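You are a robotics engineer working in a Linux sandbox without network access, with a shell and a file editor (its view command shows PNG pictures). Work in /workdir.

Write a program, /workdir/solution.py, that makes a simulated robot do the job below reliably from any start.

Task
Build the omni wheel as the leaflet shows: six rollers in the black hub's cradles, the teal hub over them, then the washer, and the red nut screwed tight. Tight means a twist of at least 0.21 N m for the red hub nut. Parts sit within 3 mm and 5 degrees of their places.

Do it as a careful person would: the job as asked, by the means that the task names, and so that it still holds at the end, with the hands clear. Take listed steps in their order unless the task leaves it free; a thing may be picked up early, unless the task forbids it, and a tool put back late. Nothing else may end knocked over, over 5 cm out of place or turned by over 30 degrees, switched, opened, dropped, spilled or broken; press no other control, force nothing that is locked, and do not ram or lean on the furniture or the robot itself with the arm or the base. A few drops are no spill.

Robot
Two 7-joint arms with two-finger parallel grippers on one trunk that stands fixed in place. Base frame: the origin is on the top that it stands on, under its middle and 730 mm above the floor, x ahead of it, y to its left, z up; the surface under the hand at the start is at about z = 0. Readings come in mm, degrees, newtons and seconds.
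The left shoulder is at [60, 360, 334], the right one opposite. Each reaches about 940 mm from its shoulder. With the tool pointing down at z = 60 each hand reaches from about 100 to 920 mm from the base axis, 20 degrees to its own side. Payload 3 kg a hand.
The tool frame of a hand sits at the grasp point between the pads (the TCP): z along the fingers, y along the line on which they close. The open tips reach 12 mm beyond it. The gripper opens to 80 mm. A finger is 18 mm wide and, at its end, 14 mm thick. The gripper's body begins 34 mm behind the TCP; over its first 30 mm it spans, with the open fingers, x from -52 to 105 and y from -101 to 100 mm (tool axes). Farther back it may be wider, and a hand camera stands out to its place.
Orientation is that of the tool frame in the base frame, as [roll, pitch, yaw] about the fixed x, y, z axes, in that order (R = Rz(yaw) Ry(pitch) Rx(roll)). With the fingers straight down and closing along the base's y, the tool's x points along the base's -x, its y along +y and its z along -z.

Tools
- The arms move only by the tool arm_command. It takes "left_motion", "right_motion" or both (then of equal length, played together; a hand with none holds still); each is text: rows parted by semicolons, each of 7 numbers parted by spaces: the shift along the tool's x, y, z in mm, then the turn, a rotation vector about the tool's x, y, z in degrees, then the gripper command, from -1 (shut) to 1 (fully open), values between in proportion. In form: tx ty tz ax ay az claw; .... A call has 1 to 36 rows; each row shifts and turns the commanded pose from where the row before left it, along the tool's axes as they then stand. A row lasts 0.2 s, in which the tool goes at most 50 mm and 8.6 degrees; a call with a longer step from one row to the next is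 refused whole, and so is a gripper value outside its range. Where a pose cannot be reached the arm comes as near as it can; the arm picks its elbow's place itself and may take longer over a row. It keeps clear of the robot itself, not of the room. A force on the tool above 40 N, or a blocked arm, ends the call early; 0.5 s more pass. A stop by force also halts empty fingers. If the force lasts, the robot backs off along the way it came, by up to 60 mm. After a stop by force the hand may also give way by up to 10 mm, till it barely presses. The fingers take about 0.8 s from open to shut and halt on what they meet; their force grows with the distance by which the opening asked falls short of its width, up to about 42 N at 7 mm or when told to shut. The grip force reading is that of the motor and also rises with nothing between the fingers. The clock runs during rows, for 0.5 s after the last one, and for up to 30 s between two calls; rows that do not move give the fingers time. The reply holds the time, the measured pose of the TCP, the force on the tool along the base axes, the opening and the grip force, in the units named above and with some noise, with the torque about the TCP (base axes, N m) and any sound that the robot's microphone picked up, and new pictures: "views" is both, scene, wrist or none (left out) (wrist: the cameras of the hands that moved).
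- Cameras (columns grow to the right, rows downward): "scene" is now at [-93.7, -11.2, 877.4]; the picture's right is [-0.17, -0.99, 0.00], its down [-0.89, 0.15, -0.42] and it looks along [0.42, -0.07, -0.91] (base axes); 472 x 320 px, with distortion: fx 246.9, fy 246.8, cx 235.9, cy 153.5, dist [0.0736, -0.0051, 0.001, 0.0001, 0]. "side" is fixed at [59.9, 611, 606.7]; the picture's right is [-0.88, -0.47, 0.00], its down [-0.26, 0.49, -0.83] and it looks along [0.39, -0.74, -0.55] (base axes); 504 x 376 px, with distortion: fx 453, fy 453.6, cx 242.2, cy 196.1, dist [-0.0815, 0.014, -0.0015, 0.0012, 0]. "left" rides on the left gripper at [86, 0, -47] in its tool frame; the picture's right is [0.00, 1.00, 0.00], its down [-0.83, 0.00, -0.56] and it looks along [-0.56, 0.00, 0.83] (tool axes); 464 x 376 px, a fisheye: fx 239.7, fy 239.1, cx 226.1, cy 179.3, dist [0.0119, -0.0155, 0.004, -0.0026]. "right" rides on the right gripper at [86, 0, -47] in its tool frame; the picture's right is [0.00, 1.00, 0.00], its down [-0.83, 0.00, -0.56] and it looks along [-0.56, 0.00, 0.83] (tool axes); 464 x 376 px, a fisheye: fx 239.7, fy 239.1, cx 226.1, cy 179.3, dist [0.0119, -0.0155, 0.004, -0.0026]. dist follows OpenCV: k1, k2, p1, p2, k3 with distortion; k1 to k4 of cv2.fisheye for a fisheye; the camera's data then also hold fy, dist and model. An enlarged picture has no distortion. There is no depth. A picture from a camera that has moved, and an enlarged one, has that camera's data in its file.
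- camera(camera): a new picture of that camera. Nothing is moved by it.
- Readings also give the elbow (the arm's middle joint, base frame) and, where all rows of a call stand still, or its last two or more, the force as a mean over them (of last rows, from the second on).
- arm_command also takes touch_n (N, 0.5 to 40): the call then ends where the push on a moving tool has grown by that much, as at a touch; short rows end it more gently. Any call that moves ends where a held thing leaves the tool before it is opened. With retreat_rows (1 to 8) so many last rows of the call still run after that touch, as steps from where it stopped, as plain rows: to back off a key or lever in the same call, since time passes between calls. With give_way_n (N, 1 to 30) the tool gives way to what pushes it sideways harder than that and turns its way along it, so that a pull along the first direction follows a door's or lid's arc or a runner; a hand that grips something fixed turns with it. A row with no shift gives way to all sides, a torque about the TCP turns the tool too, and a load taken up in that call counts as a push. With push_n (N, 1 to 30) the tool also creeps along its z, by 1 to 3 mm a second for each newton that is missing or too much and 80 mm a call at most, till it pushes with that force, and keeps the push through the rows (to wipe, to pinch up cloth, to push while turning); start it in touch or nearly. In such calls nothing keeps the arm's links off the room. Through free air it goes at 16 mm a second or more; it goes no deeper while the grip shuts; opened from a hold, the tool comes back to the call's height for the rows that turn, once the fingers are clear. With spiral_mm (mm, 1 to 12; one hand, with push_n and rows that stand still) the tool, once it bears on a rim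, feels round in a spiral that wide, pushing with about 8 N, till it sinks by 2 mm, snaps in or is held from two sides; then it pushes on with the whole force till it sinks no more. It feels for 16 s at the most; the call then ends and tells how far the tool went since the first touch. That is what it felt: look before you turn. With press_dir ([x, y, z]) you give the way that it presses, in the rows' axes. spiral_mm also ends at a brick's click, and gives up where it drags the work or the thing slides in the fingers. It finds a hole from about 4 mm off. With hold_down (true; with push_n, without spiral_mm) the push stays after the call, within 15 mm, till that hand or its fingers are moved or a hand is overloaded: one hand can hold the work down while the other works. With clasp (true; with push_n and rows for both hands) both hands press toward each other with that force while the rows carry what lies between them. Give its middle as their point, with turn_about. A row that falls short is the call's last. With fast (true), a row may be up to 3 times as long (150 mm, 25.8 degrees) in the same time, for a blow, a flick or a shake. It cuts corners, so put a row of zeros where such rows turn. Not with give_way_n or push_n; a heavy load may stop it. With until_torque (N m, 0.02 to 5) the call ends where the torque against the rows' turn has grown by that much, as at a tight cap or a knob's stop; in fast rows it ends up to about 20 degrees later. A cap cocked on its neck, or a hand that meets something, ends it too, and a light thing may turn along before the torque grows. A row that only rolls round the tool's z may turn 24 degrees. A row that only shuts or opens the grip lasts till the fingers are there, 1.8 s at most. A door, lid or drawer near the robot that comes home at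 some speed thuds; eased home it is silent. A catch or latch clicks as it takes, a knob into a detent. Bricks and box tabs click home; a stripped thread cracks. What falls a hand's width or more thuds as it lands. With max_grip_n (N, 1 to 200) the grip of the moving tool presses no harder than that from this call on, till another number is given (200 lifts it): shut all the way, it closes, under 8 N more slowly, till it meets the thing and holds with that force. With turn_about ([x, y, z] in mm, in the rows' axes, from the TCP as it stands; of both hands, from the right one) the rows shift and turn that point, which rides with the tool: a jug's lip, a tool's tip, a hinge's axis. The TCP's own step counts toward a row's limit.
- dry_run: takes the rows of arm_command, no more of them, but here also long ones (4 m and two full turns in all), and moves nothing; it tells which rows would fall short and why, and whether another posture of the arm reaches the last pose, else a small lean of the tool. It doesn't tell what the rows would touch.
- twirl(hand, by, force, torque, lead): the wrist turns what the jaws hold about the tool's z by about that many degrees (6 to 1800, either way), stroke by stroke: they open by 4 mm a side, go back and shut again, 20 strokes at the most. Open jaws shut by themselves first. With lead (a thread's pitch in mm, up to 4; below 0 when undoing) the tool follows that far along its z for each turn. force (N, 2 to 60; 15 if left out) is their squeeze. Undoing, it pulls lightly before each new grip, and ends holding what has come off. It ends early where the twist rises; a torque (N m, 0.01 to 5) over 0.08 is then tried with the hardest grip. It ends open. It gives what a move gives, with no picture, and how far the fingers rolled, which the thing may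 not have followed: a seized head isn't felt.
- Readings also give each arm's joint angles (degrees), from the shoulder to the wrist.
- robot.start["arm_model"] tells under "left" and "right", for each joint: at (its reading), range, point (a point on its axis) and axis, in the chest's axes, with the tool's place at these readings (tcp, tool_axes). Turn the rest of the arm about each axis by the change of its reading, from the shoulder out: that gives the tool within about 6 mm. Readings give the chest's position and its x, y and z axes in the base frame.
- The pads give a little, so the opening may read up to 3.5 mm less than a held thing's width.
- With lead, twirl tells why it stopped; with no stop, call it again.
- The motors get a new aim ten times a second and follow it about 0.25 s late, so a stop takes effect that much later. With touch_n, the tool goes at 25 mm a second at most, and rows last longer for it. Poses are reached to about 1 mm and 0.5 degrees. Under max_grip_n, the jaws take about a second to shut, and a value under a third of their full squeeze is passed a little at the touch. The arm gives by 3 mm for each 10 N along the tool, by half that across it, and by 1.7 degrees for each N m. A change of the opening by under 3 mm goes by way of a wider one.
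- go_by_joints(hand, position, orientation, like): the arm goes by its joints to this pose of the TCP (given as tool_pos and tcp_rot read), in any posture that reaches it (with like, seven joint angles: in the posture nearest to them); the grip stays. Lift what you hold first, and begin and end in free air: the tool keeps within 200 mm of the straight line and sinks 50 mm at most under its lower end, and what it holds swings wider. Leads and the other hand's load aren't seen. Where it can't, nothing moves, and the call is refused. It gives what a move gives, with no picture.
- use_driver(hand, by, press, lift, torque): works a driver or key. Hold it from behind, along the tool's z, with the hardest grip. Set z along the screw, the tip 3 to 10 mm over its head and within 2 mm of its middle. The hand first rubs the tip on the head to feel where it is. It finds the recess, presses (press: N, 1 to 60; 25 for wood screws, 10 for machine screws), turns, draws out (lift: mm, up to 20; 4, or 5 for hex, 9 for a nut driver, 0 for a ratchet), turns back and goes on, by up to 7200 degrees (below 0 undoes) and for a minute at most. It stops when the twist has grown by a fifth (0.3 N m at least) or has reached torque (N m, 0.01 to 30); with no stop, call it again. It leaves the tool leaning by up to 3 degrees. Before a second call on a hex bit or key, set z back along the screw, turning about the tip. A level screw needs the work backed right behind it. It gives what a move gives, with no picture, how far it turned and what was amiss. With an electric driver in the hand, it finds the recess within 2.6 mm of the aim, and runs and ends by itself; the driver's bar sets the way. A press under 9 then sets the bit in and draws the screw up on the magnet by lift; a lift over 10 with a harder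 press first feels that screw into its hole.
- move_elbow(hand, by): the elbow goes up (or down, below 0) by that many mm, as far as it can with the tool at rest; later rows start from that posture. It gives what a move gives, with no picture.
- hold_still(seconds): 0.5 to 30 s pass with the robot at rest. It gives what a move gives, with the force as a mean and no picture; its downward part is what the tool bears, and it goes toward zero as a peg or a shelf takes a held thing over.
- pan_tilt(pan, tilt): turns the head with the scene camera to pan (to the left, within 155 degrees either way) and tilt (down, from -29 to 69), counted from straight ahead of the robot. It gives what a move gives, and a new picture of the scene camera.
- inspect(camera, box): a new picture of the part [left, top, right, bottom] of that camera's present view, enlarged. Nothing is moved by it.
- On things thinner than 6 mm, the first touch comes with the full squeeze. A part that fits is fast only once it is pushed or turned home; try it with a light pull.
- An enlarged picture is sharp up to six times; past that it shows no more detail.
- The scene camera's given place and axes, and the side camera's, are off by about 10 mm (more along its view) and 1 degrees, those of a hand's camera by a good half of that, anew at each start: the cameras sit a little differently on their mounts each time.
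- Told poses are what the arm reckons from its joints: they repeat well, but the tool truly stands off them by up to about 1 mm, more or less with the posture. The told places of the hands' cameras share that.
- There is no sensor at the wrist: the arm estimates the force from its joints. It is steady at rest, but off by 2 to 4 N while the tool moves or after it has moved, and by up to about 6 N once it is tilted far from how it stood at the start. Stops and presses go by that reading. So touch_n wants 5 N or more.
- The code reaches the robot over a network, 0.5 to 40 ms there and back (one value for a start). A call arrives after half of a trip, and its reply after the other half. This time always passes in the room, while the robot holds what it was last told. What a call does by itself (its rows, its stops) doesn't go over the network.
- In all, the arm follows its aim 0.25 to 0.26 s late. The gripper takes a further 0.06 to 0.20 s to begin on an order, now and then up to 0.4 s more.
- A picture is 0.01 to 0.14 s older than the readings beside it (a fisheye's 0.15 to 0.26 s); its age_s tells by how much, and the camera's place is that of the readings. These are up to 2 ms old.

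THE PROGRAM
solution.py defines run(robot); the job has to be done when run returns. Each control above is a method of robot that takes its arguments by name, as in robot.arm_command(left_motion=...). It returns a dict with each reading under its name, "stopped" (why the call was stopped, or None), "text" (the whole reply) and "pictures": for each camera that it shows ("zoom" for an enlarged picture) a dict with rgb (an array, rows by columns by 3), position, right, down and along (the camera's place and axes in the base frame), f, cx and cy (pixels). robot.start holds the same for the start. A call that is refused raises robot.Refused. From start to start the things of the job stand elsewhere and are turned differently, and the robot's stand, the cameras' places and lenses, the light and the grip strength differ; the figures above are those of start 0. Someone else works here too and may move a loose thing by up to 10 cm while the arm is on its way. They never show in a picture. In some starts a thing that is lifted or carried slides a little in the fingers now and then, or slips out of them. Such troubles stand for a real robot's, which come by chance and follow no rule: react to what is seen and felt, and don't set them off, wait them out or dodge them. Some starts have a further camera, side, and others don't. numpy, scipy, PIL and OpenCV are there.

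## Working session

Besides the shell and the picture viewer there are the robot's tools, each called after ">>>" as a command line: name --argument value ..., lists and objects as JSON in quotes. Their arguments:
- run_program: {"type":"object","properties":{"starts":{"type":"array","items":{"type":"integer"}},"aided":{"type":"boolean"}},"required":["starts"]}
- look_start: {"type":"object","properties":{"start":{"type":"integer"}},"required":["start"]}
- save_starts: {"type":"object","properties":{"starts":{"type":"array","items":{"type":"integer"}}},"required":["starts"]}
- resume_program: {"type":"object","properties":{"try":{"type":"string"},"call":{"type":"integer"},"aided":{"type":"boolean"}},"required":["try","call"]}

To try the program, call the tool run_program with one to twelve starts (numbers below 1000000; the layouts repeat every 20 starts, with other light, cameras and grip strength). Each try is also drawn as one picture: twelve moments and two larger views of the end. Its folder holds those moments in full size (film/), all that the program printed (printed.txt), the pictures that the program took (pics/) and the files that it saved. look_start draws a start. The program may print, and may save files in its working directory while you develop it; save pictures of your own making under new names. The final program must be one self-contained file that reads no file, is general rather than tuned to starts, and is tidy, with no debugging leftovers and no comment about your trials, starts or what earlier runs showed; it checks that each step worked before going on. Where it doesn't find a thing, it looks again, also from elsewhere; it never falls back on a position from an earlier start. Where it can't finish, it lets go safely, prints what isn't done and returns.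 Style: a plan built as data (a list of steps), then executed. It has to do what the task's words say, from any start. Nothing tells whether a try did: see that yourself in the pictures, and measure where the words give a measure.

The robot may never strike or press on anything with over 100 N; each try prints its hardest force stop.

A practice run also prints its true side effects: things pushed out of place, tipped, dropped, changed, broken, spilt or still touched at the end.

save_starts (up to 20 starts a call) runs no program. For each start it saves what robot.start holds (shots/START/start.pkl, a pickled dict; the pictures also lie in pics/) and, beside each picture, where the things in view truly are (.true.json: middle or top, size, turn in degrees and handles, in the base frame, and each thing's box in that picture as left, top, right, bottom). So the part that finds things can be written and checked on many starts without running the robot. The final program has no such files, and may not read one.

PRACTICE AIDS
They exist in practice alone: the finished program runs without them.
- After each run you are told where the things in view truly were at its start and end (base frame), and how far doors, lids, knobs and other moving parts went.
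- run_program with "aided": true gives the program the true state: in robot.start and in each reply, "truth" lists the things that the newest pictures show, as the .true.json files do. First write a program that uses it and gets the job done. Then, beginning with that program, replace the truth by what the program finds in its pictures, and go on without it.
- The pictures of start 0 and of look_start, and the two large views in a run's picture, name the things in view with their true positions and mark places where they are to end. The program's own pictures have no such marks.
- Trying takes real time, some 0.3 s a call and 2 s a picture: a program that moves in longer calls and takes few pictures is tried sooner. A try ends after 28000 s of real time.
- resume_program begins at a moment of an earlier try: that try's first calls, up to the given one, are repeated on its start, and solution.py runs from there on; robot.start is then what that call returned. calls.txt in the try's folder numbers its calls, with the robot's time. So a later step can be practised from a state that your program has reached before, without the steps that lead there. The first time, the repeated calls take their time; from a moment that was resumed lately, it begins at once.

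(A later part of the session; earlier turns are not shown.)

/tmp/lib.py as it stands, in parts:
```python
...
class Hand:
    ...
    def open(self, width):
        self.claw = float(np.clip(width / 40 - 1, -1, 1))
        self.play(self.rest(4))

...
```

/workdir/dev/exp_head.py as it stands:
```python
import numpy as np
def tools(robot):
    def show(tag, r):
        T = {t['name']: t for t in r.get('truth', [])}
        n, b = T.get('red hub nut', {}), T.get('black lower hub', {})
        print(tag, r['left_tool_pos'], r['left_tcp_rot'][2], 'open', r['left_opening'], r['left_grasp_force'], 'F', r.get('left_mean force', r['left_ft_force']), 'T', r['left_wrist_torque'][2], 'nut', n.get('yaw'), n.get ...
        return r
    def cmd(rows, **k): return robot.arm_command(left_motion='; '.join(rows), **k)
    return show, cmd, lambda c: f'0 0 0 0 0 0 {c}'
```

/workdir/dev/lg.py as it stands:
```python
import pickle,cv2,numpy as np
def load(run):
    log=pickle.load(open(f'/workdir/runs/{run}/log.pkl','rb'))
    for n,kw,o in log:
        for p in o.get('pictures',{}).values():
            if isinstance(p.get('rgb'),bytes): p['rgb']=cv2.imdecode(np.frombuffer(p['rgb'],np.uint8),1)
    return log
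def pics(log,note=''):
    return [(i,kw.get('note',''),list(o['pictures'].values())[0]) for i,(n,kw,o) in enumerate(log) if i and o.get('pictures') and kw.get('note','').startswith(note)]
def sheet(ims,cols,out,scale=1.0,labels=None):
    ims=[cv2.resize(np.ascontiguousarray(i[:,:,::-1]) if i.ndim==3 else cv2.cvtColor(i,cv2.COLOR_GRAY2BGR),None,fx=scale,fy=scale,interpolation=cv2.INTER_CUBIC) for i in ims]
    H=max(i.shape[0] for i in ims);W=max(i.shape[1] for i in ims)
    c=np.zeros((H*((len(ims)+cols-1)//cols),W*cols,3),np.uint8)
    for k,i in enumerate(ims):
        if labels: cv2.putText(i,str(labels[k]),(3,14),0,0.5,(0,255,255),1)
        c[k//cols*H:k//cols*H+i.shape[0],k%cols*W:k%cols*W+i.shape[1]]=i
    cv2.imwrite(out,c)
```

```bash
cd /workdir && cut -c1-330 runs/017_start19/printed.txt | head -40; echo ------; cut -c1-230 runs/018_start19/printed.txt | head -60; echo -----; cut -c1-230 runs/019_start19/printed.txt | head -50
```

```text
restored 016_start19 68 554.0 554.0
   seen nut [411.2 -62.   16. ] yaw 122.9 tilt 10.5 | err [0.2 0.  1. ] true yaw -116.0 tilt 0 z [8.0, 21.0]
[3] survey t=556 cpu=1: 8 parts, 7 seated
plan left washer [ 368.56 -165.28   18.5 ] cost 0.0 lean [0.] grip 0.0 38
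   [7] close washer [ 368.5 -164.9   18.5] yaw -0.0 tilt 0.3 share 1.04 | err [ 0.5  0.1 -0.5] true yaw -90.0 tilt 0 z [17.0, 20.0]
   gripped 27.0 16.4 posture [ 53.   38.9   6.3 112.1  -9.4  29.2  80.7]
   [16] held washer [ 368.  -165.7   58.2] yaw -0.6 tilt 2.5 share 1.03 | err [ 1.   0.3 -0.8] true yaw -90.0 tilt 2 z [57.0, 61.0] in hand [-0.05  0.13  8.76] axis [ -0.5   2.5 -57.2]
   ring [-0.07  0.23 -0.21]
   [20] held washer [327.3  79.7  69.3] yaw 0.1 tilt 0.4 share 1.04 | err [ 0.3 -0.3  0.3] true yaw -89.0 tilt 0 z [68.0, 71.0] in hand [0.41 0.27 8.26] axis [ -0.7   2.3 -57.2]
   [26] arm_command stopped: stopped in row 13 (left hand): touch
   lowered [ 1.   -0.07  3.15] [0.4, 0.3, 1.3] lean [2.45] [ 41.5  13.8   3.1 155.5 -10.4  12.3  69.3]
   [29] seated washer [328.7  80.2  39. ] yaw -0.0 tilt 0.1 share 1.03 | err [ 0.7 -0.8  0. ] true yaw -90.0 tilt 0 z [37.0, 40.0]
   misfit (np.float64(0.39477033222644015), 0.10004590622077401) [ 0.03  0.2  39.04] 0.20192821089272173
[34] survey t=598 cpu=3: 9 parts, 8 seated
plan left nut [411.25 -61.96  16.03] cost 1.2 lean [10.53] grip 0.0 38
   [38] close nut [411.5 -61.6  15.3] yaw 126.3 tilt 0.5 share 0.95 | err [0.5 0.4 0.3] true yaw -116.0 tilt 0 z [8.0, 21.0]
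   gripped 27.3 16.6 posture [ 41.8  32.9   7.3 125.2  -8.5  22.3   2.2]
   [47] held nut [412.2 -60.7  55.1] yaw 128.1 tilt 0.4 share 0.95 | err [0.2 0.3 1.1] true yaw -116.0 tilt 0 z [48.0, 61.0] in hand [0.8  0.99 9.04] axis [ -0.5  -0.7 -57.3]
   ring [ 0.28 -0.41  0.16]
   [51] held nut [328.8  80.7  76.7] yaw 134.9 tilt 0.0 share 0.92 | err [-0.2  0.7  0.7] true yaw -109.0 tilt 0 z [69.0, 82.0] in hand [0.82 1.08 8.79] axis [ -0.5  -0.7 -57.3]
   [57] arm_command stopped: stopped in row 10 (left hand): touch
   lowered [-0.43  0.45  7.94] [0.0, 0.1, 0.7] lean [0.85] [ 36.2  11.    8.6 157.5  -4.9  11.2   2.4]
   [59] twirl: clock: 693.9 | fingers rolled: 1140.0 | strokes: 7
[-0.93  1.55  5.64] 42.1 [-0.16, 0.02, -0.04] [0.1, 1.3, 0.9]
   [60] seated nut [328.2  78.8  50.9] yaw 133.3 tilt 1.2 share 0.97 | err [ 0.2 -1.2  0.9] true yaw -163.0 tilt 0 z [43.0, 56.0]
   misfit (np.float64(4.286236053165282), 1.1621703127196812) [-0.7  -0.72 50.87] 1.0008868473854577
   [61] twirl: clock: 755.3 | fingers rolled: 890.0 | strokes: 6
[-0.53  1.65  3.24] 42.1 [0.02, -0.08, -0.01] [-0.6, -1.1, -0.1]
   [62] seated nut [328.5  78.3  48.2] yaw 133.3 tilt 1.3 share 0.80 | err [ 0.5 -1.7  1.2] true yaw 27.0 tilt 0 z [40.0, 53.0]
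   misfit (np.float64(2.022396574398809), 1.3274367678799273) [-0.42 -1.26 48.22] 1.332411016550449
   [63] twirl: clock: 819.8 | fingers rolled: 900.0 | strokes: 6
[-0.23  2.35  5.04] 42.3 [-0.14, -0.17, 0.0] [-1.9, 0.0, 0.3]
   [64] seated nut [328.7  78.2  47.7] yaw 131.1 tilt 1.6 share 0.82 | err [ 0.7 -1.8  1.7] true yaw -120.0 tilt 0 z [40.0, 53.0]
   misfit (np.float64(1.7217372243312492), 1.6110864515461163) [-0.21 -1.41 47.66] 1.427784777877734
   [67] seated nut [328.5  78.8  47.9] yaw 135.4 tilt 0.9 share 0.89 | err [ 0.5 -1.2  1.9] true yaw -120.0 tilt 0 z [40.0, 53.0]
   misfit (np.float64(1.509392193829438), 0.8975615580557159) [-0.37 -0.77 47.94] 0.8580202907237824
[73] survey t=839 cpu=5: 12 parts, 12 seated
------
clock: 755.3
left_tool_pos: [328.1, 80.0, 59.0]
left_tcp_rot: [178.9, -0.8, -98.3]
left_ft_force: [-0.6, -1.1, -0.1]
left_mean force: [-0.52, -0.46, -0.06]
left_wrist_torque: [0.02, -0.08, -0.01]
left_opening: 42.1
left_grasp_force: 0.0
left_joint angles: [-26.1, 29.1, 59.1, 151.6, -62.3, 26.7, -189.0]
left_elbow: [262.1, 380.0, 590.1]
right_tool_pos: [399.9, -359.9, 519.9]
right_tcp_rot: [-180.0, -0.1, -90.0]
right_ft_force: [-0.6, 0.7, 0.6]
right_mean force: [-0.62, 0.79, 0.64]
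right_wrist_torque: [0.04, 0.18, 0.08]
right_opening: 25.3
right_grasp_force: 0.0
right_joint angles: [0.8, -38.0, -0.5, 126.4, -0.4, 91.7, -89.6]
right_elbow: [-70.0, -363.0, 634.1]
chest position: [-0.2, 0.0, 333.8]
chest axes: [[1.0, 0.0, 0.0], [0.0, 1.0, 0.0], [0.0, 0.0, 1.0]]
head pan, tilt: [0.1, 64.0]
fingers rolled: 890.0
strokes: 6
back 758.2 [328.1, 80.5, 57.0] 117.7 open 42.1 0.0 F [0.3, -1.2, 0.6] T [0.08, 0.06, 0.06] j7 -1.9 nut 27.0 [40.0, 53.0] hub -91.0  []
free 760.0 [328.1, 80.4, 56.9] 108.7 open 42.1 0.1 F [-1.3, 0.1, 0.0] T [-0.01, -0.16, -0.03] j7 -9.4 nut 27.0 [40.0, 53.0] hub -91.0  []
free 761.7 [328.0, 80.4, 56.8] 117.5 open 42.1 0.0 F [-0.4, 0.5, 0.1] T [-0.16, -0.09, 0.08] j7 -2.0 nut 27.0 [40.0, 53.0] hub -91.0  []
shut 763.8 [327.9, 80.3, 56.8] 117.5 open 27.0 21.2 F [-2.1, 0.1, 2.3] T [-0.1, -0.07, 0.06] j7 -2.0 nut 27.0 [40.0, 53.0] hub -91.0  []
0 765.6 [327.9, 80.3, 56.7] 108.8 open 27.0 21.4 F [-1.5, 0.1, -2.1] T [-0.11, -0.17, 0.05] j7 -9.3 nut 18.0 [40.0, 53.0] hub -91.0  []
1 767.3 [327.9, 80.3, 56.7] 99.6 open 27.0 21.6 F [-0.3, 0.1, 2.6] T [-0.12, -0.07, 0.12] j7 -17.2 nut 9.0 [40.0, 53.0] hub -91.0  []
2 769.0 [328.0, 80.4, 56.7] 90.8 open 27.0 20.9 F [-0.4, 1.2, 1.3] T [-0.14, -0.14, 0.04] j7 -25.1 nut 0.0 [40.0, 53.0] hub -91.0  []
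3 770.8 [328.1, 80.3, 56.7] 81.8 open 27.0 21.6 F [-1.0, 2.2, 1.3] T [-0.34, -0.07, -0.11] j7 -32.8 nut -9.0 [40.0, 53.0] hub -91.0  []
4 772.5 [328.2, 80.3, 56.6] 72.6 open 27.0 21.0 F [-0.6, -0.3, 2.7] T [0.0, -0.14, 0.04] j7 -40.6 nut -18.0 [40.0, 53.0] hub -91.0  []
5 774.2 [328.2, 80.3, 56.6] 63.9 open 27.0 21.4 F [0.9, 1.0, 1.3] T [-0.12, -0.02, 0.0] j7 -47.7 nut -27.0 [40.0, 53.0] hub -91.0  []
6 776.0 [328.3, 80.2, 56.5] 54.8 open 27.0 20.4 F [-0.5, 0.1, 1.1] T [-0.13, -0.11, -0.02] j7 -55.5 nut -36.0 [40.0, 53.0] hub -91.0  []
7 777.7 [328.3, 80.2, 56.5] 45.7 open 27.0 20.7 F [1.2, 0.0, 1.1] T [-0.17, 0.03, 0.05] j7 -62.9 nut -45.0 [40.0, 53.0] hub -91.0  []
8 779.4 [328.3, 80.2, 56.5] 36.6 open 27.0 21.1 F [1.4, -0.1, 1.3] T [-0.16, 0.15, 0.08] j7 -70.9 nut -54.0 [40.0, 53.0] hub -91.0  []
9 781.2 [328.4, 80.0, 56.3] 27.7 open 27.0 21.3 F [0.8, -0.9, 2.4] T [0.09, 0.07, -0.04] j7 -78.5 nut -63.0 [40.0, 53.0] hub -91.0  []
10 782.9 [328.3, 80.1, 56.4] 18.7 open 27.0 21.6 F [0.7, 0.0, 1.5] T [-0.04, 0.03, 0.05] j7 -85.7 nut -72.0 [40.0, 53.0] hub -91.0  []
11 784.6 [328.4, 80.1, 56.3] 10.0 open 27.0 21.2 F [-0.8, 0.5, 0.3] T [-0.08, -0.08, 0.11] j7 -93.4 nut -80.0 [40.0, 53.0] hub -91.0  []
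12 786.4 [328.3, 80.0, 56.4] 0.7 open 27.0 20.9 F [-0.7, 0.4, 1.5] T [-0.13, -0.07, 0.05] j7 -101.4 nut -90.0 [40.0, 53.0] hub -91.0  []
13 788.1 [328.3, 80.0, 56.5] -8.2 open 27.0 21.1 F [0.2, 1.6, -0.1] T [-0.17, -0.01, 0.0] j7 -108.9 nut -98.0 [40.0, 53.0] hub -91.0  []
14 789.8 [328.4, 79.8, 56.4] -17.2 open 27.0 20.8 F [-0.2, 1.1, -0.4] T [-0.15, 0.01, 0.07] j7 -116.8 nut -107.0 [40.0, 53.0] hub -91.0  []
15 791.6 [327.6, 80.0, 56.2] -26.1 open 26.8 20.7 F [0.3, -0.5, 0.8] T [0.01, 0.12, 0.02] j7 -124.4 nut -110.0 [40.0, 53.0] hub -91.0  []
16 793.3 [327.7, 80.2, 56.5] -35.0 open 26.8 21.3 F [-0.7, -0.6, 1.4] T [0.12, -0.06, 0.13] j7 -132.2 nut -115.0 [40.0, 53.0] hub -91.0  []
17 795.0 [327.5, 80.4, 56.5] -43.8 open 27.0 21.6 F [1.1, 0.7, 0.5] T [-0.06, 0.19, 0.19] j7 -139.9 nut -121.0 [40.0, 53.0] hub -91.0  []
18 796.8 [327.6, 80.6, 56.8] -53.0 open 27.3 21.3 F [0.1, 1.9, 1.8] T [-0.19, 0.03, 0.15] j7 -147.7 nut -122.0 [40.0, 53.0] hub -91.0  []
19 798.5 [327.6, 80.3, 56.6] -62.0 open 27.1 20.6 F [1.6, 1.3, 0.9] T [0.14, 0.07, 0.07] j7 -155.3 nut -122.0 [40.0, 53.0] hub -91.0  []
20 800.2 [327.9, 80.4, 56.7] -71.1 open 26.8 20.9 F [-2.3, 0.3, 1.0] T [-0.02, -0.35, 0.15] j7 -163.8 nut -122.0 [40.0, 53.0] hub -91.0  []
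21 802.0 [328.0, 80.5, 56.8] -80.2 open 27.0 20.7 F [-0.2, -0.3, 1.3] T [-0.1, -0.05, 0.11] j7 -171.7 nut -123.0 [40.0, 53.0] hub -91.0  []
22 803.7 [328.3, 80.8, 56.8] -89.0 open 27.0 21.3 F [0.0, 1.0, -0.4] T [0.0, -0.12, 0.1] j7 -180.1 nut -123.0 [40.0, 53.0] hub -91.0  []
23 805.4 [328.3, 80.5, 56.8] -98.0 open 27.3 21.2 F [-1.5, 0.6, -0.4] T [-0.17, -0.15, 0.17] j7 -187.9 nut -123.0 [40.0, 53.0] hub -91.0  []
open 807.2 [328.3, 80.5, 56.7] -98.5 open 42.3 0.0 F [-1.4, 0.7, 0.0] T [-0.17, -0.05, 0.0] j7 -188.4 nut -123.0 [40.0, 53.0] hub -91.0  []
back 809.9 [327.6, 80.0, 57.2] 117.8 open 42.3 0.0 F [-0.8, 1.7, 0.0] T [-0.26, -0.12, 0.04] j7 -2.5 nut -123.0 [40.0, 53.0] hub -91.0  []
shut 812.0 [327.7, 80.1, 57.2] 117.7 open 27.1 20.8 F [0.4, 1.8, 1.1] T [-0.32, 0.03, 0.09] j7 -2.6 nut -123.0 [40.0, 53.0] hub -91.0  []
0 813.8 [327.7, 80.5, 57.2] 109.0 open 26.8 21.0 F [-0.8, -1.0, 2.0] T [0.1, -0.07, 0.2] j7 -9.4 nut -123.0 [40.0, 53.0] hub -91.0  []
1 815.5 [327.8, 80.6, 57.2] 99.8 open 27.0 21.0 F [-0.3, 1.3, 0.7] T [-0.26, -0.08, 0.12] j7 -17.2 nut -124.0 [40.0, 53.0] hub -91.0  []
2 817.2 [328.0, 80.7, 57.2] 91.0 open 26.8 21.3 F [0.7, 1.7, 1.4] T [0.2, 0.0, 0.09] j7 -24.2 nut -124.0 [40.0, 53.0] hub -91.0  []
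3 819.0 [328.1, 80.0, 57.3] 82.1 open 27.1 20.9 F [-2.8, 0.7, 3.2] T [-0.16, -0.24, 0.14] j7 -31.8 nut -124.0 [40.0, 53.0] hub -91.0  []
4 820.7 [328.2, 80.0, 57.4] 72.7 open 27.1 20.9 F [-1.4, -0.1, 2.3] T [0.02, 0.01, 0.06] j7 -40.0 nut -124.0 [40.0, 53.0] hub -91.0  []
-----
shut 10 [327.5, 80.5, 57.3] 117.8 open 27.6 10.1 T -0.06 nut -127.0 hub -91.0  []
open [327.5, 80.5, 57.3] 117.8 open 41.5 0.0 T -0.05 nut -127.0 hub -91.0  []
shut 15 [327.5, 80.4, 57.3] 117.8 open 27.4 13.6 T -0.1 nut -127.0 hub -91.0  []
open [327.5, 80.4, 57.3] 117.8 open 42.4 0.0 T -0.02 nut -127.0 hub -91.0  []
shut 18 [327.5, 80.5, 57.3] 117.8 open 27.4 15.9 T -0.03 nut -127.0 hub -91.0  []
open [327.5, 80.5, 57.2] 117.8 open 42.4 0.0 T 0.0 nut -127.0 hub -91.0  []
shut 20 [327.5, 80.5, 57.2] 117.8 open 27.3 20.6 T 0.04 nut -127.0 hub -91.0  []
open [327.5, 80.5, 57.2] 117.8 open 42.3 0.1 T 0.03 nut -127.0 hub -91.0  []
shut 25 [327.5, 80.5, 57.2] 117.8 open 27.3 20.4 T -0.01 nut -127.0 hub -91.0  []
open [327.5, 80.5, 57.2] 117.8 open 42.3 0.2 T 0.02 nut -127.0 hub -91.0  []
shut 30 [327.5, 80.5, 57.2] 117.8 open 27.3 21.1 T -0.04 nut -127.0 hub -91.0  []
open [327.5, 80.5, 57.2] 117.8 open 42.3 0.1 T 0.0 nut -127.0 hub -91.0  []
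shut 60 [327.5, 80.5, 57.2] 117.8 open 27.3 20.9 T -0.01 nut -127.0 hub -91.0  []
open [327.5, 80.5, 57.1] 117.8 open 42.3 0.2 T -0.05 nut -127.0 hub -91.0  []
shut 200 [327.5, 80.5, 57.1] 117.8 open 27.3 21.0 T -0.1 nut -127.0 hub -91.0  []
open [327.5, 80.5, 57.1] 117.8 open 42.3 0.0 T -0.06 nut -127.0 hub -91.0  []
shut [327.5, 80.5, 57.1] 117.8 open 27.3 21.3 T -0.03 nut -127.0 hub -91.0  []
0 [327.7, 80.6, 57.3] 108.9 open 27.0 20.9 T 0.19 nut -127.0 hub -91.0  []
1 [327.8, 80.5, 57.3] 100.0 open 27.0 21.0 T 0.13 nut -127.0 hub -91.0  []
2 [327.9, 80.5, 57.3] 91.0 open 26.8 21.0 T 0.15 nut -127.0 hub -91.0  []
3 [328.1, 80.7, 57.4] 82.0 open 27.1 20.9 T 0.27 nut -128.0 hub -91.0  []
4 [328.1, 80.1, 57.5] 72.9 open 27.3 21.4 T 0.03 nut -128.0 hub -91.0  []
5 [328.0, 80.1, 57.3] 63.8 open 27.0 21.6 T 0.11 nut -128.0 hub -91.0  []
6 [327.8, 79.8, 57.3] 54.8 open 26.8 20.7 T 0.17 nut -128.0 hub -91.0  []
7 [327.7, 79.8, 57.4] 45.9 open 26.8 20.9 T 0.12 nut -128.0 hub -91.0  []
[0.12, 0.12, 0.1, 0.09, 0.1, 0.08, 0.11, 0.1, 0.08, 0.09]
[0.09, 0.08, 0.08, 0.08]
clock: 943.7
left_tool_pos: [327.4, 79.9, 57.3]
left_tcp_rot: [-180.0, 1.0, 45.9]
left_ft_force: [1.5, 0.0, 0.2]
left_mean force: [1.61, -0.09, 0.36]
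left_wrist_torque: [0.01, 0.09, 0.07]
left_opening: 26.8
left_grasp_force: 20.7
left_joint angles: [1.8, 16.2, 35.8, 155.2, -36.2, 14.3, -62.3]
left_elbow: [211.1, 307.0, 618.9]
right_tool_pos: [399.9, -359.9, 519.9]
right_tcp_rot: [-180.0, -0.1, -90.0]
right_ft_force: [-1.0, 0.1, 0.3]
right_mean force: [-1.01, 0.12, 0.33]
right_wrist_torque: [0.14, -0.17, -0.15]
right_opening: 25.3
right_grasp_force: 0.0
right_joint angles: [0.9, -38.0, -0.5, 126.4, -0.4, 91.7, -89.6]
right_elbow: [-70.0, -363.0, 634.1]
chest position: [-0.2, 0.0, 333.8]
chest axes: [[1.0, 0.0, 0.0], [0.0, 1.0, 0.0], [0.0, 0.0, 1.0]]
head pan, tilt: [0.1, 64.0]
open [327.3, 79.9, 56.2] 45.9 open 41.9 0.1 T 0.02 nut -127.0 hub -90.0  []
```

```bash
cd /workdir && python3 - <<'E'
import sys; sys.path.insert(0,'dev')
import lg
log=lg.load('016_start19')
for n,kw,o in log:
    if n=='twirl': print(kw.get('by'),kw.get('force'),kw.get('torque')); print(o['text']); print([k for k in o]); print()
E
cat shots/0/*scene*.true.json 2>/dev/null | head -c 3000; ls shots/0 shots/0/pics
```

```text
shots/0:
pics
start.pkl

shots/0/pics:
000_left.json
000_left.png
000_left.true.json
000_right.json
000_right.png
000_right.true.json
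000_scene.json
000_scene.png
000_scene.true.json
000_side.json
000_side.png
000_side.true.json
```

```bash
cd /workdir && python3 - <<'E'
import pickle
for s in (0,19):
    d=pickle.load(open(f'shots/{s}/start.pkl','rb'))
    print(s,[k for k in d]); print(d.get('text'))
E
python3 -c "
import json
for t in json.load(open('/workdir/shots/0/pics/000_scene.true.json')): print(t)
" | cut -c1-400
```

```text
0 ['stopped', 'text', 'clock', 'left_tool_pos', 'left_tcp_rot', 'left_ft_force', 'left_wrist_torque', 'left_opening', 'left_grasp_force', 'left_joint angles', 'left_elbow', 'right_tool_pos', 'right_tcp_rot', 'right_ft_force', 'right_wrist_torque', 'right_opening', 'right_grasp_force', 'right_joint angles', 'right_elbow', 'chest position', 'chest axes', 'head pan, tilt', 'pictures', 'arm_model']
clock: 0.0
left_tool_pos: [496.1, 167.0, 349.8]
left_tcp_rot: [180.0, 0.0, -179.9]
left_ft_force: [0.0, 0.0, 0.0]
left_wrist_torque: [0.0, 0.0, 0.0]
left_opening: 79.9
left_grasp_force: 0.0
left_joint angles: [16.0, -13.0, 7.4, 130.3, 1.9, 62.6, 22.5]
left_elbow: [64.9, 347.2, 660.1]
right_tool_pos: [478.8, -228.9, 334.6]
right_tcp_rot: [180.0, 0.0, -180.0]
right_ft_force: [0.0, 0.0, 0.0]
right_wrist_torque: [0.0, 0.0, 0.0]
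right_opening: 79.9
right_grasp_force: 0.2
right_joint angles: [6.9, -19.1, 9.8, 138.4, 3.7, 60.5, 14.4]
right_elbow: [32.0, -349.0, 659.1]
chest position: [-0.1, 0.0, 334.0]
chest axes: [[1.0, 0.0, 0.0], [0.0, 1.0, 0.0], [0.0, 0.0, 1.0]]
head pan, tilt: [-9.5, 64.9]
19 ['stopped', 'text', 'clock', 'left_tool_pos', 'left_tcp_rot', 'left_ft_force', 'left_wrist_torque', 'left_opening', 'left_grasp_force', 'left_joint angles', 'left_elbow', 'right_tool_pos', 'right_tcp_rot', 'right_ft_force', 'right_wrist_torque', 'right_opening', 'right_grasp_force', 'right_joint angles', 'right_elbow', 'chest position', 'chest axes', 'head pan, tilt', 'pictures', 'arm_model']
clock: 0.0
left_tool_pos: [537.4, 371.0, 269.7]
left_tcp_rot: [180.0, 0.0, -180.0]
left_ft_force: [0.0, 0.0, 0.0]
left_wrist_torque: [0.0, 0.0, 0.0]
left_opening: 80.0
left_grasp_force: 0.0
left_joint angles: [-1.7, -7.4, 0.4, 137.0, 0.1, 50.4, -1.4]
left_elbow: [101.0, 360.8, 657.9]
right_tool_pos: [555.5, -70.9, 262.9]
right_tcp_rot: [-179.9, 0.0, -179.8]
right_ft_force: [0.0, 0.0, 0.0]
right_wrist_torque: [0.0, 0.0, 0.0]
right_opening: 80.0
right_grasp_force: 0.0
right_joint angles: [26.2, 8.6, 4.2, 118.2, -0.9, 53.3, 30.7]
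right_elbow: [173.0, -298.0, 634.1]
chest position: [-0.2, 0.0, 333.8]
chest axes: [[1.0, 0.0004, 0.0], [-0.0004, 1.0, 0.0], [0.0, 0.0, 1.0]]
head pan, tilt: [-0.1, 65.0]
time_s
things
```

>>> look_start --start 19

```text
clock: 0.0
left_tool_pos: [537.4, 371.0, 269.7]
left_tcp_rot: [180.0, 0.0, -180.0]
left_ft_force: [0.0, 0.0, 0.0]
left_wrist_torque: [0.0, 0.0, 0.0]
left_opening: 80.0
left_grasp_force: 0.0
left_joint angles: [-1.7, -7.4, 0.4, 137.0, 0.1, 50.4, -1.4]
left_elbow: [101.0, 360.8, 657.9]
right_tool_pos: [555.5, -70.9, 262.9]
right_tcp_rot: [-179.9, 0.0, -179.8]
right_ft_force: [0.0, 0.0, 0.0]
right_wrist_torque: [0.0, 0.0, 0.0]
right_opening: 80.0
right_grasp_force: 0.0
right_joint angles: [26.2, 8.6, 4.2, 118.2, -0.9, 53.3, 30.7]
right_elbow: [173.0, -298.0, 634.1]
chest position: [-0.2, 0.0, 333.8]
chest axes: [[1.0, 0.0004, 0.0], [-0.0004, 1.0, 0.0], [0.0, 0.0, 1.0]]
head pan, tilt: [-0.1, 65.0]
pictures: runs/024_start19/pics/000_scene.png, runs/024_start19/pics/000_right.png, runs/024_start19/pics/000_left.png, runs/024_start19/pics/000_side.png
```

```bash
cd /workdir && cat dev/exp_head.py > solution.py && cat >> solution.py <<'E'
def run(robot):
    show, cmd, Z = tools(robot)
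    r = robot.start
    show('start', r)
    def roll(a, n, c, **k): return cmd([f'0 0 0 0 0 {a} {c}'] * n, **k)
    O = 0.05
    def home():
        cur = show('open', cmd([Z(O)] * 4))['left_tcp_rot'][2]
        d = (117.8 - cur + 180) % 360 - 180
        cmd([f'0 0 0 0 0 {-d / 10} {O}'] * 10 + [Z(O)] * 2)
    home()
    for t in (0.03, 0.06, 0.1, 0.15):
        show(f'free {t}', roll(3, 20, O, until_torque=t))
        home()
    for t in (0.06, 0.1, 0.14, 0.18, 0.22, 0.26, 0.3):
        cmd([Z(-1)] * 5, max_grip_n=200)
        show(f'grip {t}', roll(3, 20, -1, until_torque=t))
        home()
    for t in (0.1, 0.21, 0.3):
        r = show(f'twirl {t}', robot.twirl(hand='left', by=120, force=60, torque=t, lead=1.25))
        print([l for l in r['text'].split('\n') if not l.startswith(('left_', 'right_', 'chest', 'head'))])
        home()
E
grep -n "^50[0-9]" runs/018_start19/calls.txt | cut -c1-150
```

```text
500:500 851.9 s arm_command
501:501 853.7 s arm_command
502:502 855.4 s arm_command
503:503 858.1 s arm_command
```

>>> resume_program --try "018_start19" --call 503 --aided true

```text
start 19: the program ran to its end; ended at 1008 s after 51 calls; force stops 0; side effects: none; picture: runs/025_start19/film.png
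truly, at the start (base frame, mm): orange roller middle [459.0, 30.0, 10.0], turned 108.0 degrees; orange roller middle [203.0, 221.0, 10.0], turned -51.0 degrees; orange roller middle [240.0, 305.0, 18.0], turned -139.0 degrees; orange roller middle [200.0, -34.0, 10.0], turned 25.0 degrees; orange roller middle [469.0, 320.0, 10.0], turned -156.0 degrees; orange roller middle [403.0, 239.0, 18.0], turned -157.0 degrees; teal upper hub middle [238.0, -136.0, 16.0], turned 161.0 degrees; steel hub washer middle [368.0, -165.0, 19.0], turned -90.0 degrees; red hub nut middle [411.0, -62.0, 15.0], turned -116.0 degrees; leaflet middle [587.0, 64.0, 133.0], turned -89.0 degrees; orange club t-shirt middle [586.0, -350.0, 39.0], its own corners (two of the hem, then the upper outer ends) [[667.0, -354.0, 6.0], [591.0, -372.0, 5.0], [570.0, -251.0, 5.0], [647.0, -423.0, 7.0]], the middle of its top edge [494.0, -297.0, 6.0], 17% lying open; gray shirt tote middle [595.0, -340.0, 43.0], turned 90.0 degrees; black lower hub middle [328.0, 80.0, 31.0], turned -90.0 degrees; omni wheel kit board middle [320.0, 80.0, 12.0], turned -90.0 degrees
truly, at the end (base frame, mm): orange roller middle [291.0, 60.0, 19.0], turned 119.0 degrees; orange roller middle [365.0, 102.0, 19.0], turned -61.0 degrees; orange roller middle [292.0, 102.0, 19.0], turned -121.0 degrees; orange roller middle [328.0, 39.0, 19.0], turned -1.0 degrees; orange roller middle [365.0, 59.0, 19.0], turned -121.0 degrees; teal upper hub middle [328.0, 80.0, 29.0], turned 149.0 degrees; steel hub washer middle [328.0, 80.0, 38.0], turned -92.0 degrees; red hub nut middle [328.0, 80.0, 46.0], turned -129.0 degrees; black lower hub middle [328.0, 80.0, 31.0], turned -91.0 degrees; omni wheel kit board middle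 [320.0, 80.0, 12.0], turned -90.0 degrees; leaflet middle [587.0, 64.0, 133.0], turned -89.0 degrees
.0, 56.9] 106.5 open 26.8 20.8 F [-1.1, -1.9, 0.2] T 0.0 nut -126.0 [328.0, 80.0, 46.0] hub -90.0 [328.0, 80.0, 31.0] stopped in row 5 (left hand): the torque grew by the amount asked; the commanded pose is n 
open [327.6, 81.0, 56.8] 106.5 open 41.9 0.1 F [-0.3, -1.47, 0.5] T 0.05 nut -126.0 [328.0, 80.0, 46.0] hub -90.0 [328.0, 80.0, 31.0]  
grip 0.22 [328.5, 81.2, 57.5] 58.0 open 26.7 21.2 F [2.9, -2.3, 1.6] T 0.25 nut -128.0 [328.0, 80.0, 47.0] hub -91.0 [328.0, 80.0, 31.0]  
open [327.6, 81.2, 57.4] 57.5 open 41.7 0.0 F [1.2, -1.33, 1.43] T 0.12 nut -128.0 [328.0, 80.0, 46.0] hub -91.0 [328.0, 80.0, 31.0]  
grip 0.26 [327.7, 81.0, 56.9] 104.3 open 26.7 20.7 F [-1.3, -1.6, 1.7] T 0.02 nut -127.0 [328.0, 80.0, 46.0] hub -89.0 [328.0, 80.0, 31.0] stopped in row 6 (left hand): the torque grew by the amount asked; the commanded pose is n 
open [327.7, 81.1, 56.8] 104.3 open 41.7 0.0 F [-0.74, 0.05, 0.63] T 0.0 nut -127.0 [328.0, 80.0, 46.0] hub -89.0 [328.0, 80.0, 31.0]  
grip 0.3 [328.5, 81.0, 57.7] 58.2 open 26.8 21.1 F [2.3, 0.4, 2.1] T 0.19 nut -129.0 [328.0, 80.0, 47.0] hub -91.0 [328.0, 80.0, 31.0]  
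open [327.7, 81.0, 56.3] 57.7 open 41.9 0.0 F [0.42, 0.36, 0.92] T 0.05 nut -129.0 [328.0, 80.0, 46.0] hub -91.0 [328.0, 80.0, 31.0]  
twirl 0.1 [327.4, 81.2, 56.4] 113.1 open 42.1 0.0 F [-0.67, -1.68, 1.05] T -0.07 nut -127.0 [328.0, 80.0, 46.0] hub -89.0 [328.0, 80.0, 31.0] the twist at the wrist rose to the torque asked for 
['clock: 972.7', 'fingers rolled: 1.0', 'strokes: 2', 'stopped: the twist at the wrist rose to the torque asked for']
open [327.4, 81.2, 56.4] 113.1 open 42.1 0.2 F [0.01, -1.31, 0.48] T -0.12 nut -127.0 [328.0, 80.0, 46.0] hub -89.0 [328.0, 80.0, 31.0]  
twirl 0.21 [327.6, 81.6, 56.0] 101.7 open 42.8 0.0 F [0.03, -1.37, 0.86] T -0.05 nut -127.0 [328.0, 80.0, 46.0] hub -89.0 [328.0, 80.0, 31.0] the twist at the wrist rose to the torque asked for 
['clock: 990.0', 'fingers rolled: 12.0', 'strokes: 2', 'stopped: the twist at the wrist rose to the torque asked for']
open [327.6, 81.6, 56.0] 101.7 open 42.8 0.0 F [-1.06, -1.22, 0.93] T -0.03 nut -127.0 [328.0, 80.0, 46.0] hub -89.0 [328.0, 80.0, 31.0]  
twirl 0.3 [329.8, 79.8, 56.4] -2.3 open 42.9 0.0 F [-1.66, 0.75, -0.14] T -0.01 nut -129.0 [328.0, 80.0, 46.0] hub -91.0 [328.0, 80.0, 31.0]  
['clock: 1003.2', 'fingers rolled: 120.0', 'strokes: 2']
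open [329.8, 79.8, 56.4] -2.3 open 41.9 0.0 F [-2.38, 1.12, -0.17] T 0.02 nut -129.0 [328.0, 80.0, 46.0] hub -91.0 [328.0, 80.0, 31.0]
```

```bash
cd /workdir && cut -c1-230 runs/025_start19/printed.txt | grep -v '^open' | head -24
```

```text
start [327.6, 80.5, 57.4] 117.8 open 42.1 0.0 F [-0.31, 0.15, 0.81] T -0.08 nut -127.0 [328.0, 80.0, 46.0] hub -91.0 [328.0, 80.0, 31.0]  
free 0.03 [327.6, 80.0, 57.3] 109.5 open 42.1 0.0 F [2.3, 1.9, 0.5] T -0.01 nut -127.0 [328.0, 80.0, 46.0] hub -91.0 [328.0, 80.0, 31.0] stopped in row 4 (left hand): the torque grew by the amount asked; the commanded pose is n 
free 0.06 [327.9, 80.2, 57.3] 58.0 open 42.1 0.1 F [0.0, -1.6, 1.2] T 0.01 nut -127.0 [328.0, 80.0, 46.0] hub -91.0 [328.0, 80.0, 31.0]  
free 0.1 [327.6, 80.0, 56.9] 74.1 open 42.1 0.0 F [-1.7, 0.4, 0.8] T -0.04 nut -127.0 [328.0, 80.0, 46.0] hub -91.0 [328.0, 80.0, 31.0] stopped in row 16 (left hand): the torque grew by the amount asked; the commanded pose is  
free 0.15 [327.5, 79.7, 56.9] 57.7 open 42.1 0.0 F [-1.2, 0.9, 2.4] T -0.09 nut -127.0 [328.0, 80.0, 46.0] hub -91.0 [328.0, 80.0, 31.0]  
grip 0.06 [327.8, 80.2, 56.9] 116.0 open 27.1 20.1 F [-2.8, -1.5, -0.1] T -0.1 nut -125.0 [328.0, 80.0, 46.0] hub -89.0 [328.0, 80.0, 31.0] stopped in row 2 (left hand): the torque grew by the amount asked; the commanded pose is n
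grip 0.1 [327.8, 80.5, 56.9] 104.0 open 26.8 20.5 F [-1.6, 0.4, 0.2] T 0.0 nut -125.0 [328.0, 80.0, 46.0] hub -89.0 [328.0, 80.0, 31.0] stopped in row 6 (left hand): the torque grew by the amount asked; the commanded pose is n 
grip 0.14 [327.5, 80.7, 57.1] 105.4 open 26.7 20.7 F [-1.3, -0.3, 1.7] T -0.03 nut -126.0 [328.0, 80.0, 46.0] hub -89.0 [328.0, 80.0, 31.0] stopped in row 6 (left hand): the torque grew by the amount asked; the commanded pose is n
grip 0.18 [327.6, 81.0, 56.9] 106.5 open 26.8 20.8 F [-1.1, -1.9, 0.2] T 0.0 nut -126.0 [328.0, 80.0, 46.0] hub -90.0 [328.0, 80.0, 31.0] stopped in row 5 (left hand): the torque grew by the amount asked; the commanded pose is n 
grip 0.22 [328.5, 81.2, 57.5] 58.0 open 26.7 21.2 F [2.9, -2.3, 1.6] T 0.25 nut -128.0 [328.0, 80.0, 47.0] hub -91.0 [328.0, 80.0, 31.0]  
grip 0.26 [327.7, 81.0, 56.9] 104.3 open 26.7 20.7 F [-1.3, -1.6, 1.7] T 0.02 nut -127.0 [328.0, 80.0, 46.0] hub -89.0 [328.0, 80.0, 31.0] stopped in row 6 (left hand): the torque grew by the amount asked; the commanded pose is n 
grip 0.3 [328.5, 81.0, 57.7] 58.2 open 26.8 21.1 F [2.3, 0.4, 2.1] T 0.19 nut -129.0 [328.0, 80.0, 47.0] hub -91.0 [328.0, 80.0, 31.0]  
twirl 0.1 [327.4, 81.2, 56.4] 113.1 open 42.1 0.0 F [-0.67, -1.68, 1.05] T -0.07 nut -127.0 [328.0, 80.0, 46.0] hub -89.0 [328.0, 80.0, 31.0] the twist at the wrist rose to the torque asked for 
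['clock: 972.7', 'fingers rolled: 1.0', 'strokes: 2', 'stopped: the twist at the wrist rose to the torque asked for']
twirl 0.21 [327.6, 81.6, 56.0] 101.7 open 42.8 0.0 F [0.03, -1.37, 0.86] T -0.05 nut -127.0 [328.0, 80.0, 46.0] hub -89.0 [328.0, 80.0, 31.0] the twist at the wrist rose to the torque asked for 
['clock: 990.0', 'fingers rolled: 12.0', 'strokes: 2', 'stopped: the twist at the wrist rose to the torque asked for']
twirl 0.3 [329.8, 79.8, 56.4] -2.3 open 42.9 0.0 F [-1.66, 0.75, -0.14] T -0.01 nut -129.0 [328.0, 80.0, 46.0] hub -91.0 [328.0, 80.0, 31.0]  
['clock: 1003.2', 'fingers rolled: 120.0', 'strokes: 2']
```

```bash
cd /workdir && cat > solution.py <<'E'
def run(robot):
    r = robot.arm_command(left_motion='; '.join(['0 0 0 0 0 0 -1'] * 6), right_motion='; '.join(['0 0 0 0 0 0 -1'] * 6))
    print('full', r['left_grasp_force'], r['right_grasp_force'], 'x1.27', round(1.27 * r['left_grasp_force'], 1))
E
```

```text
(no output)
```

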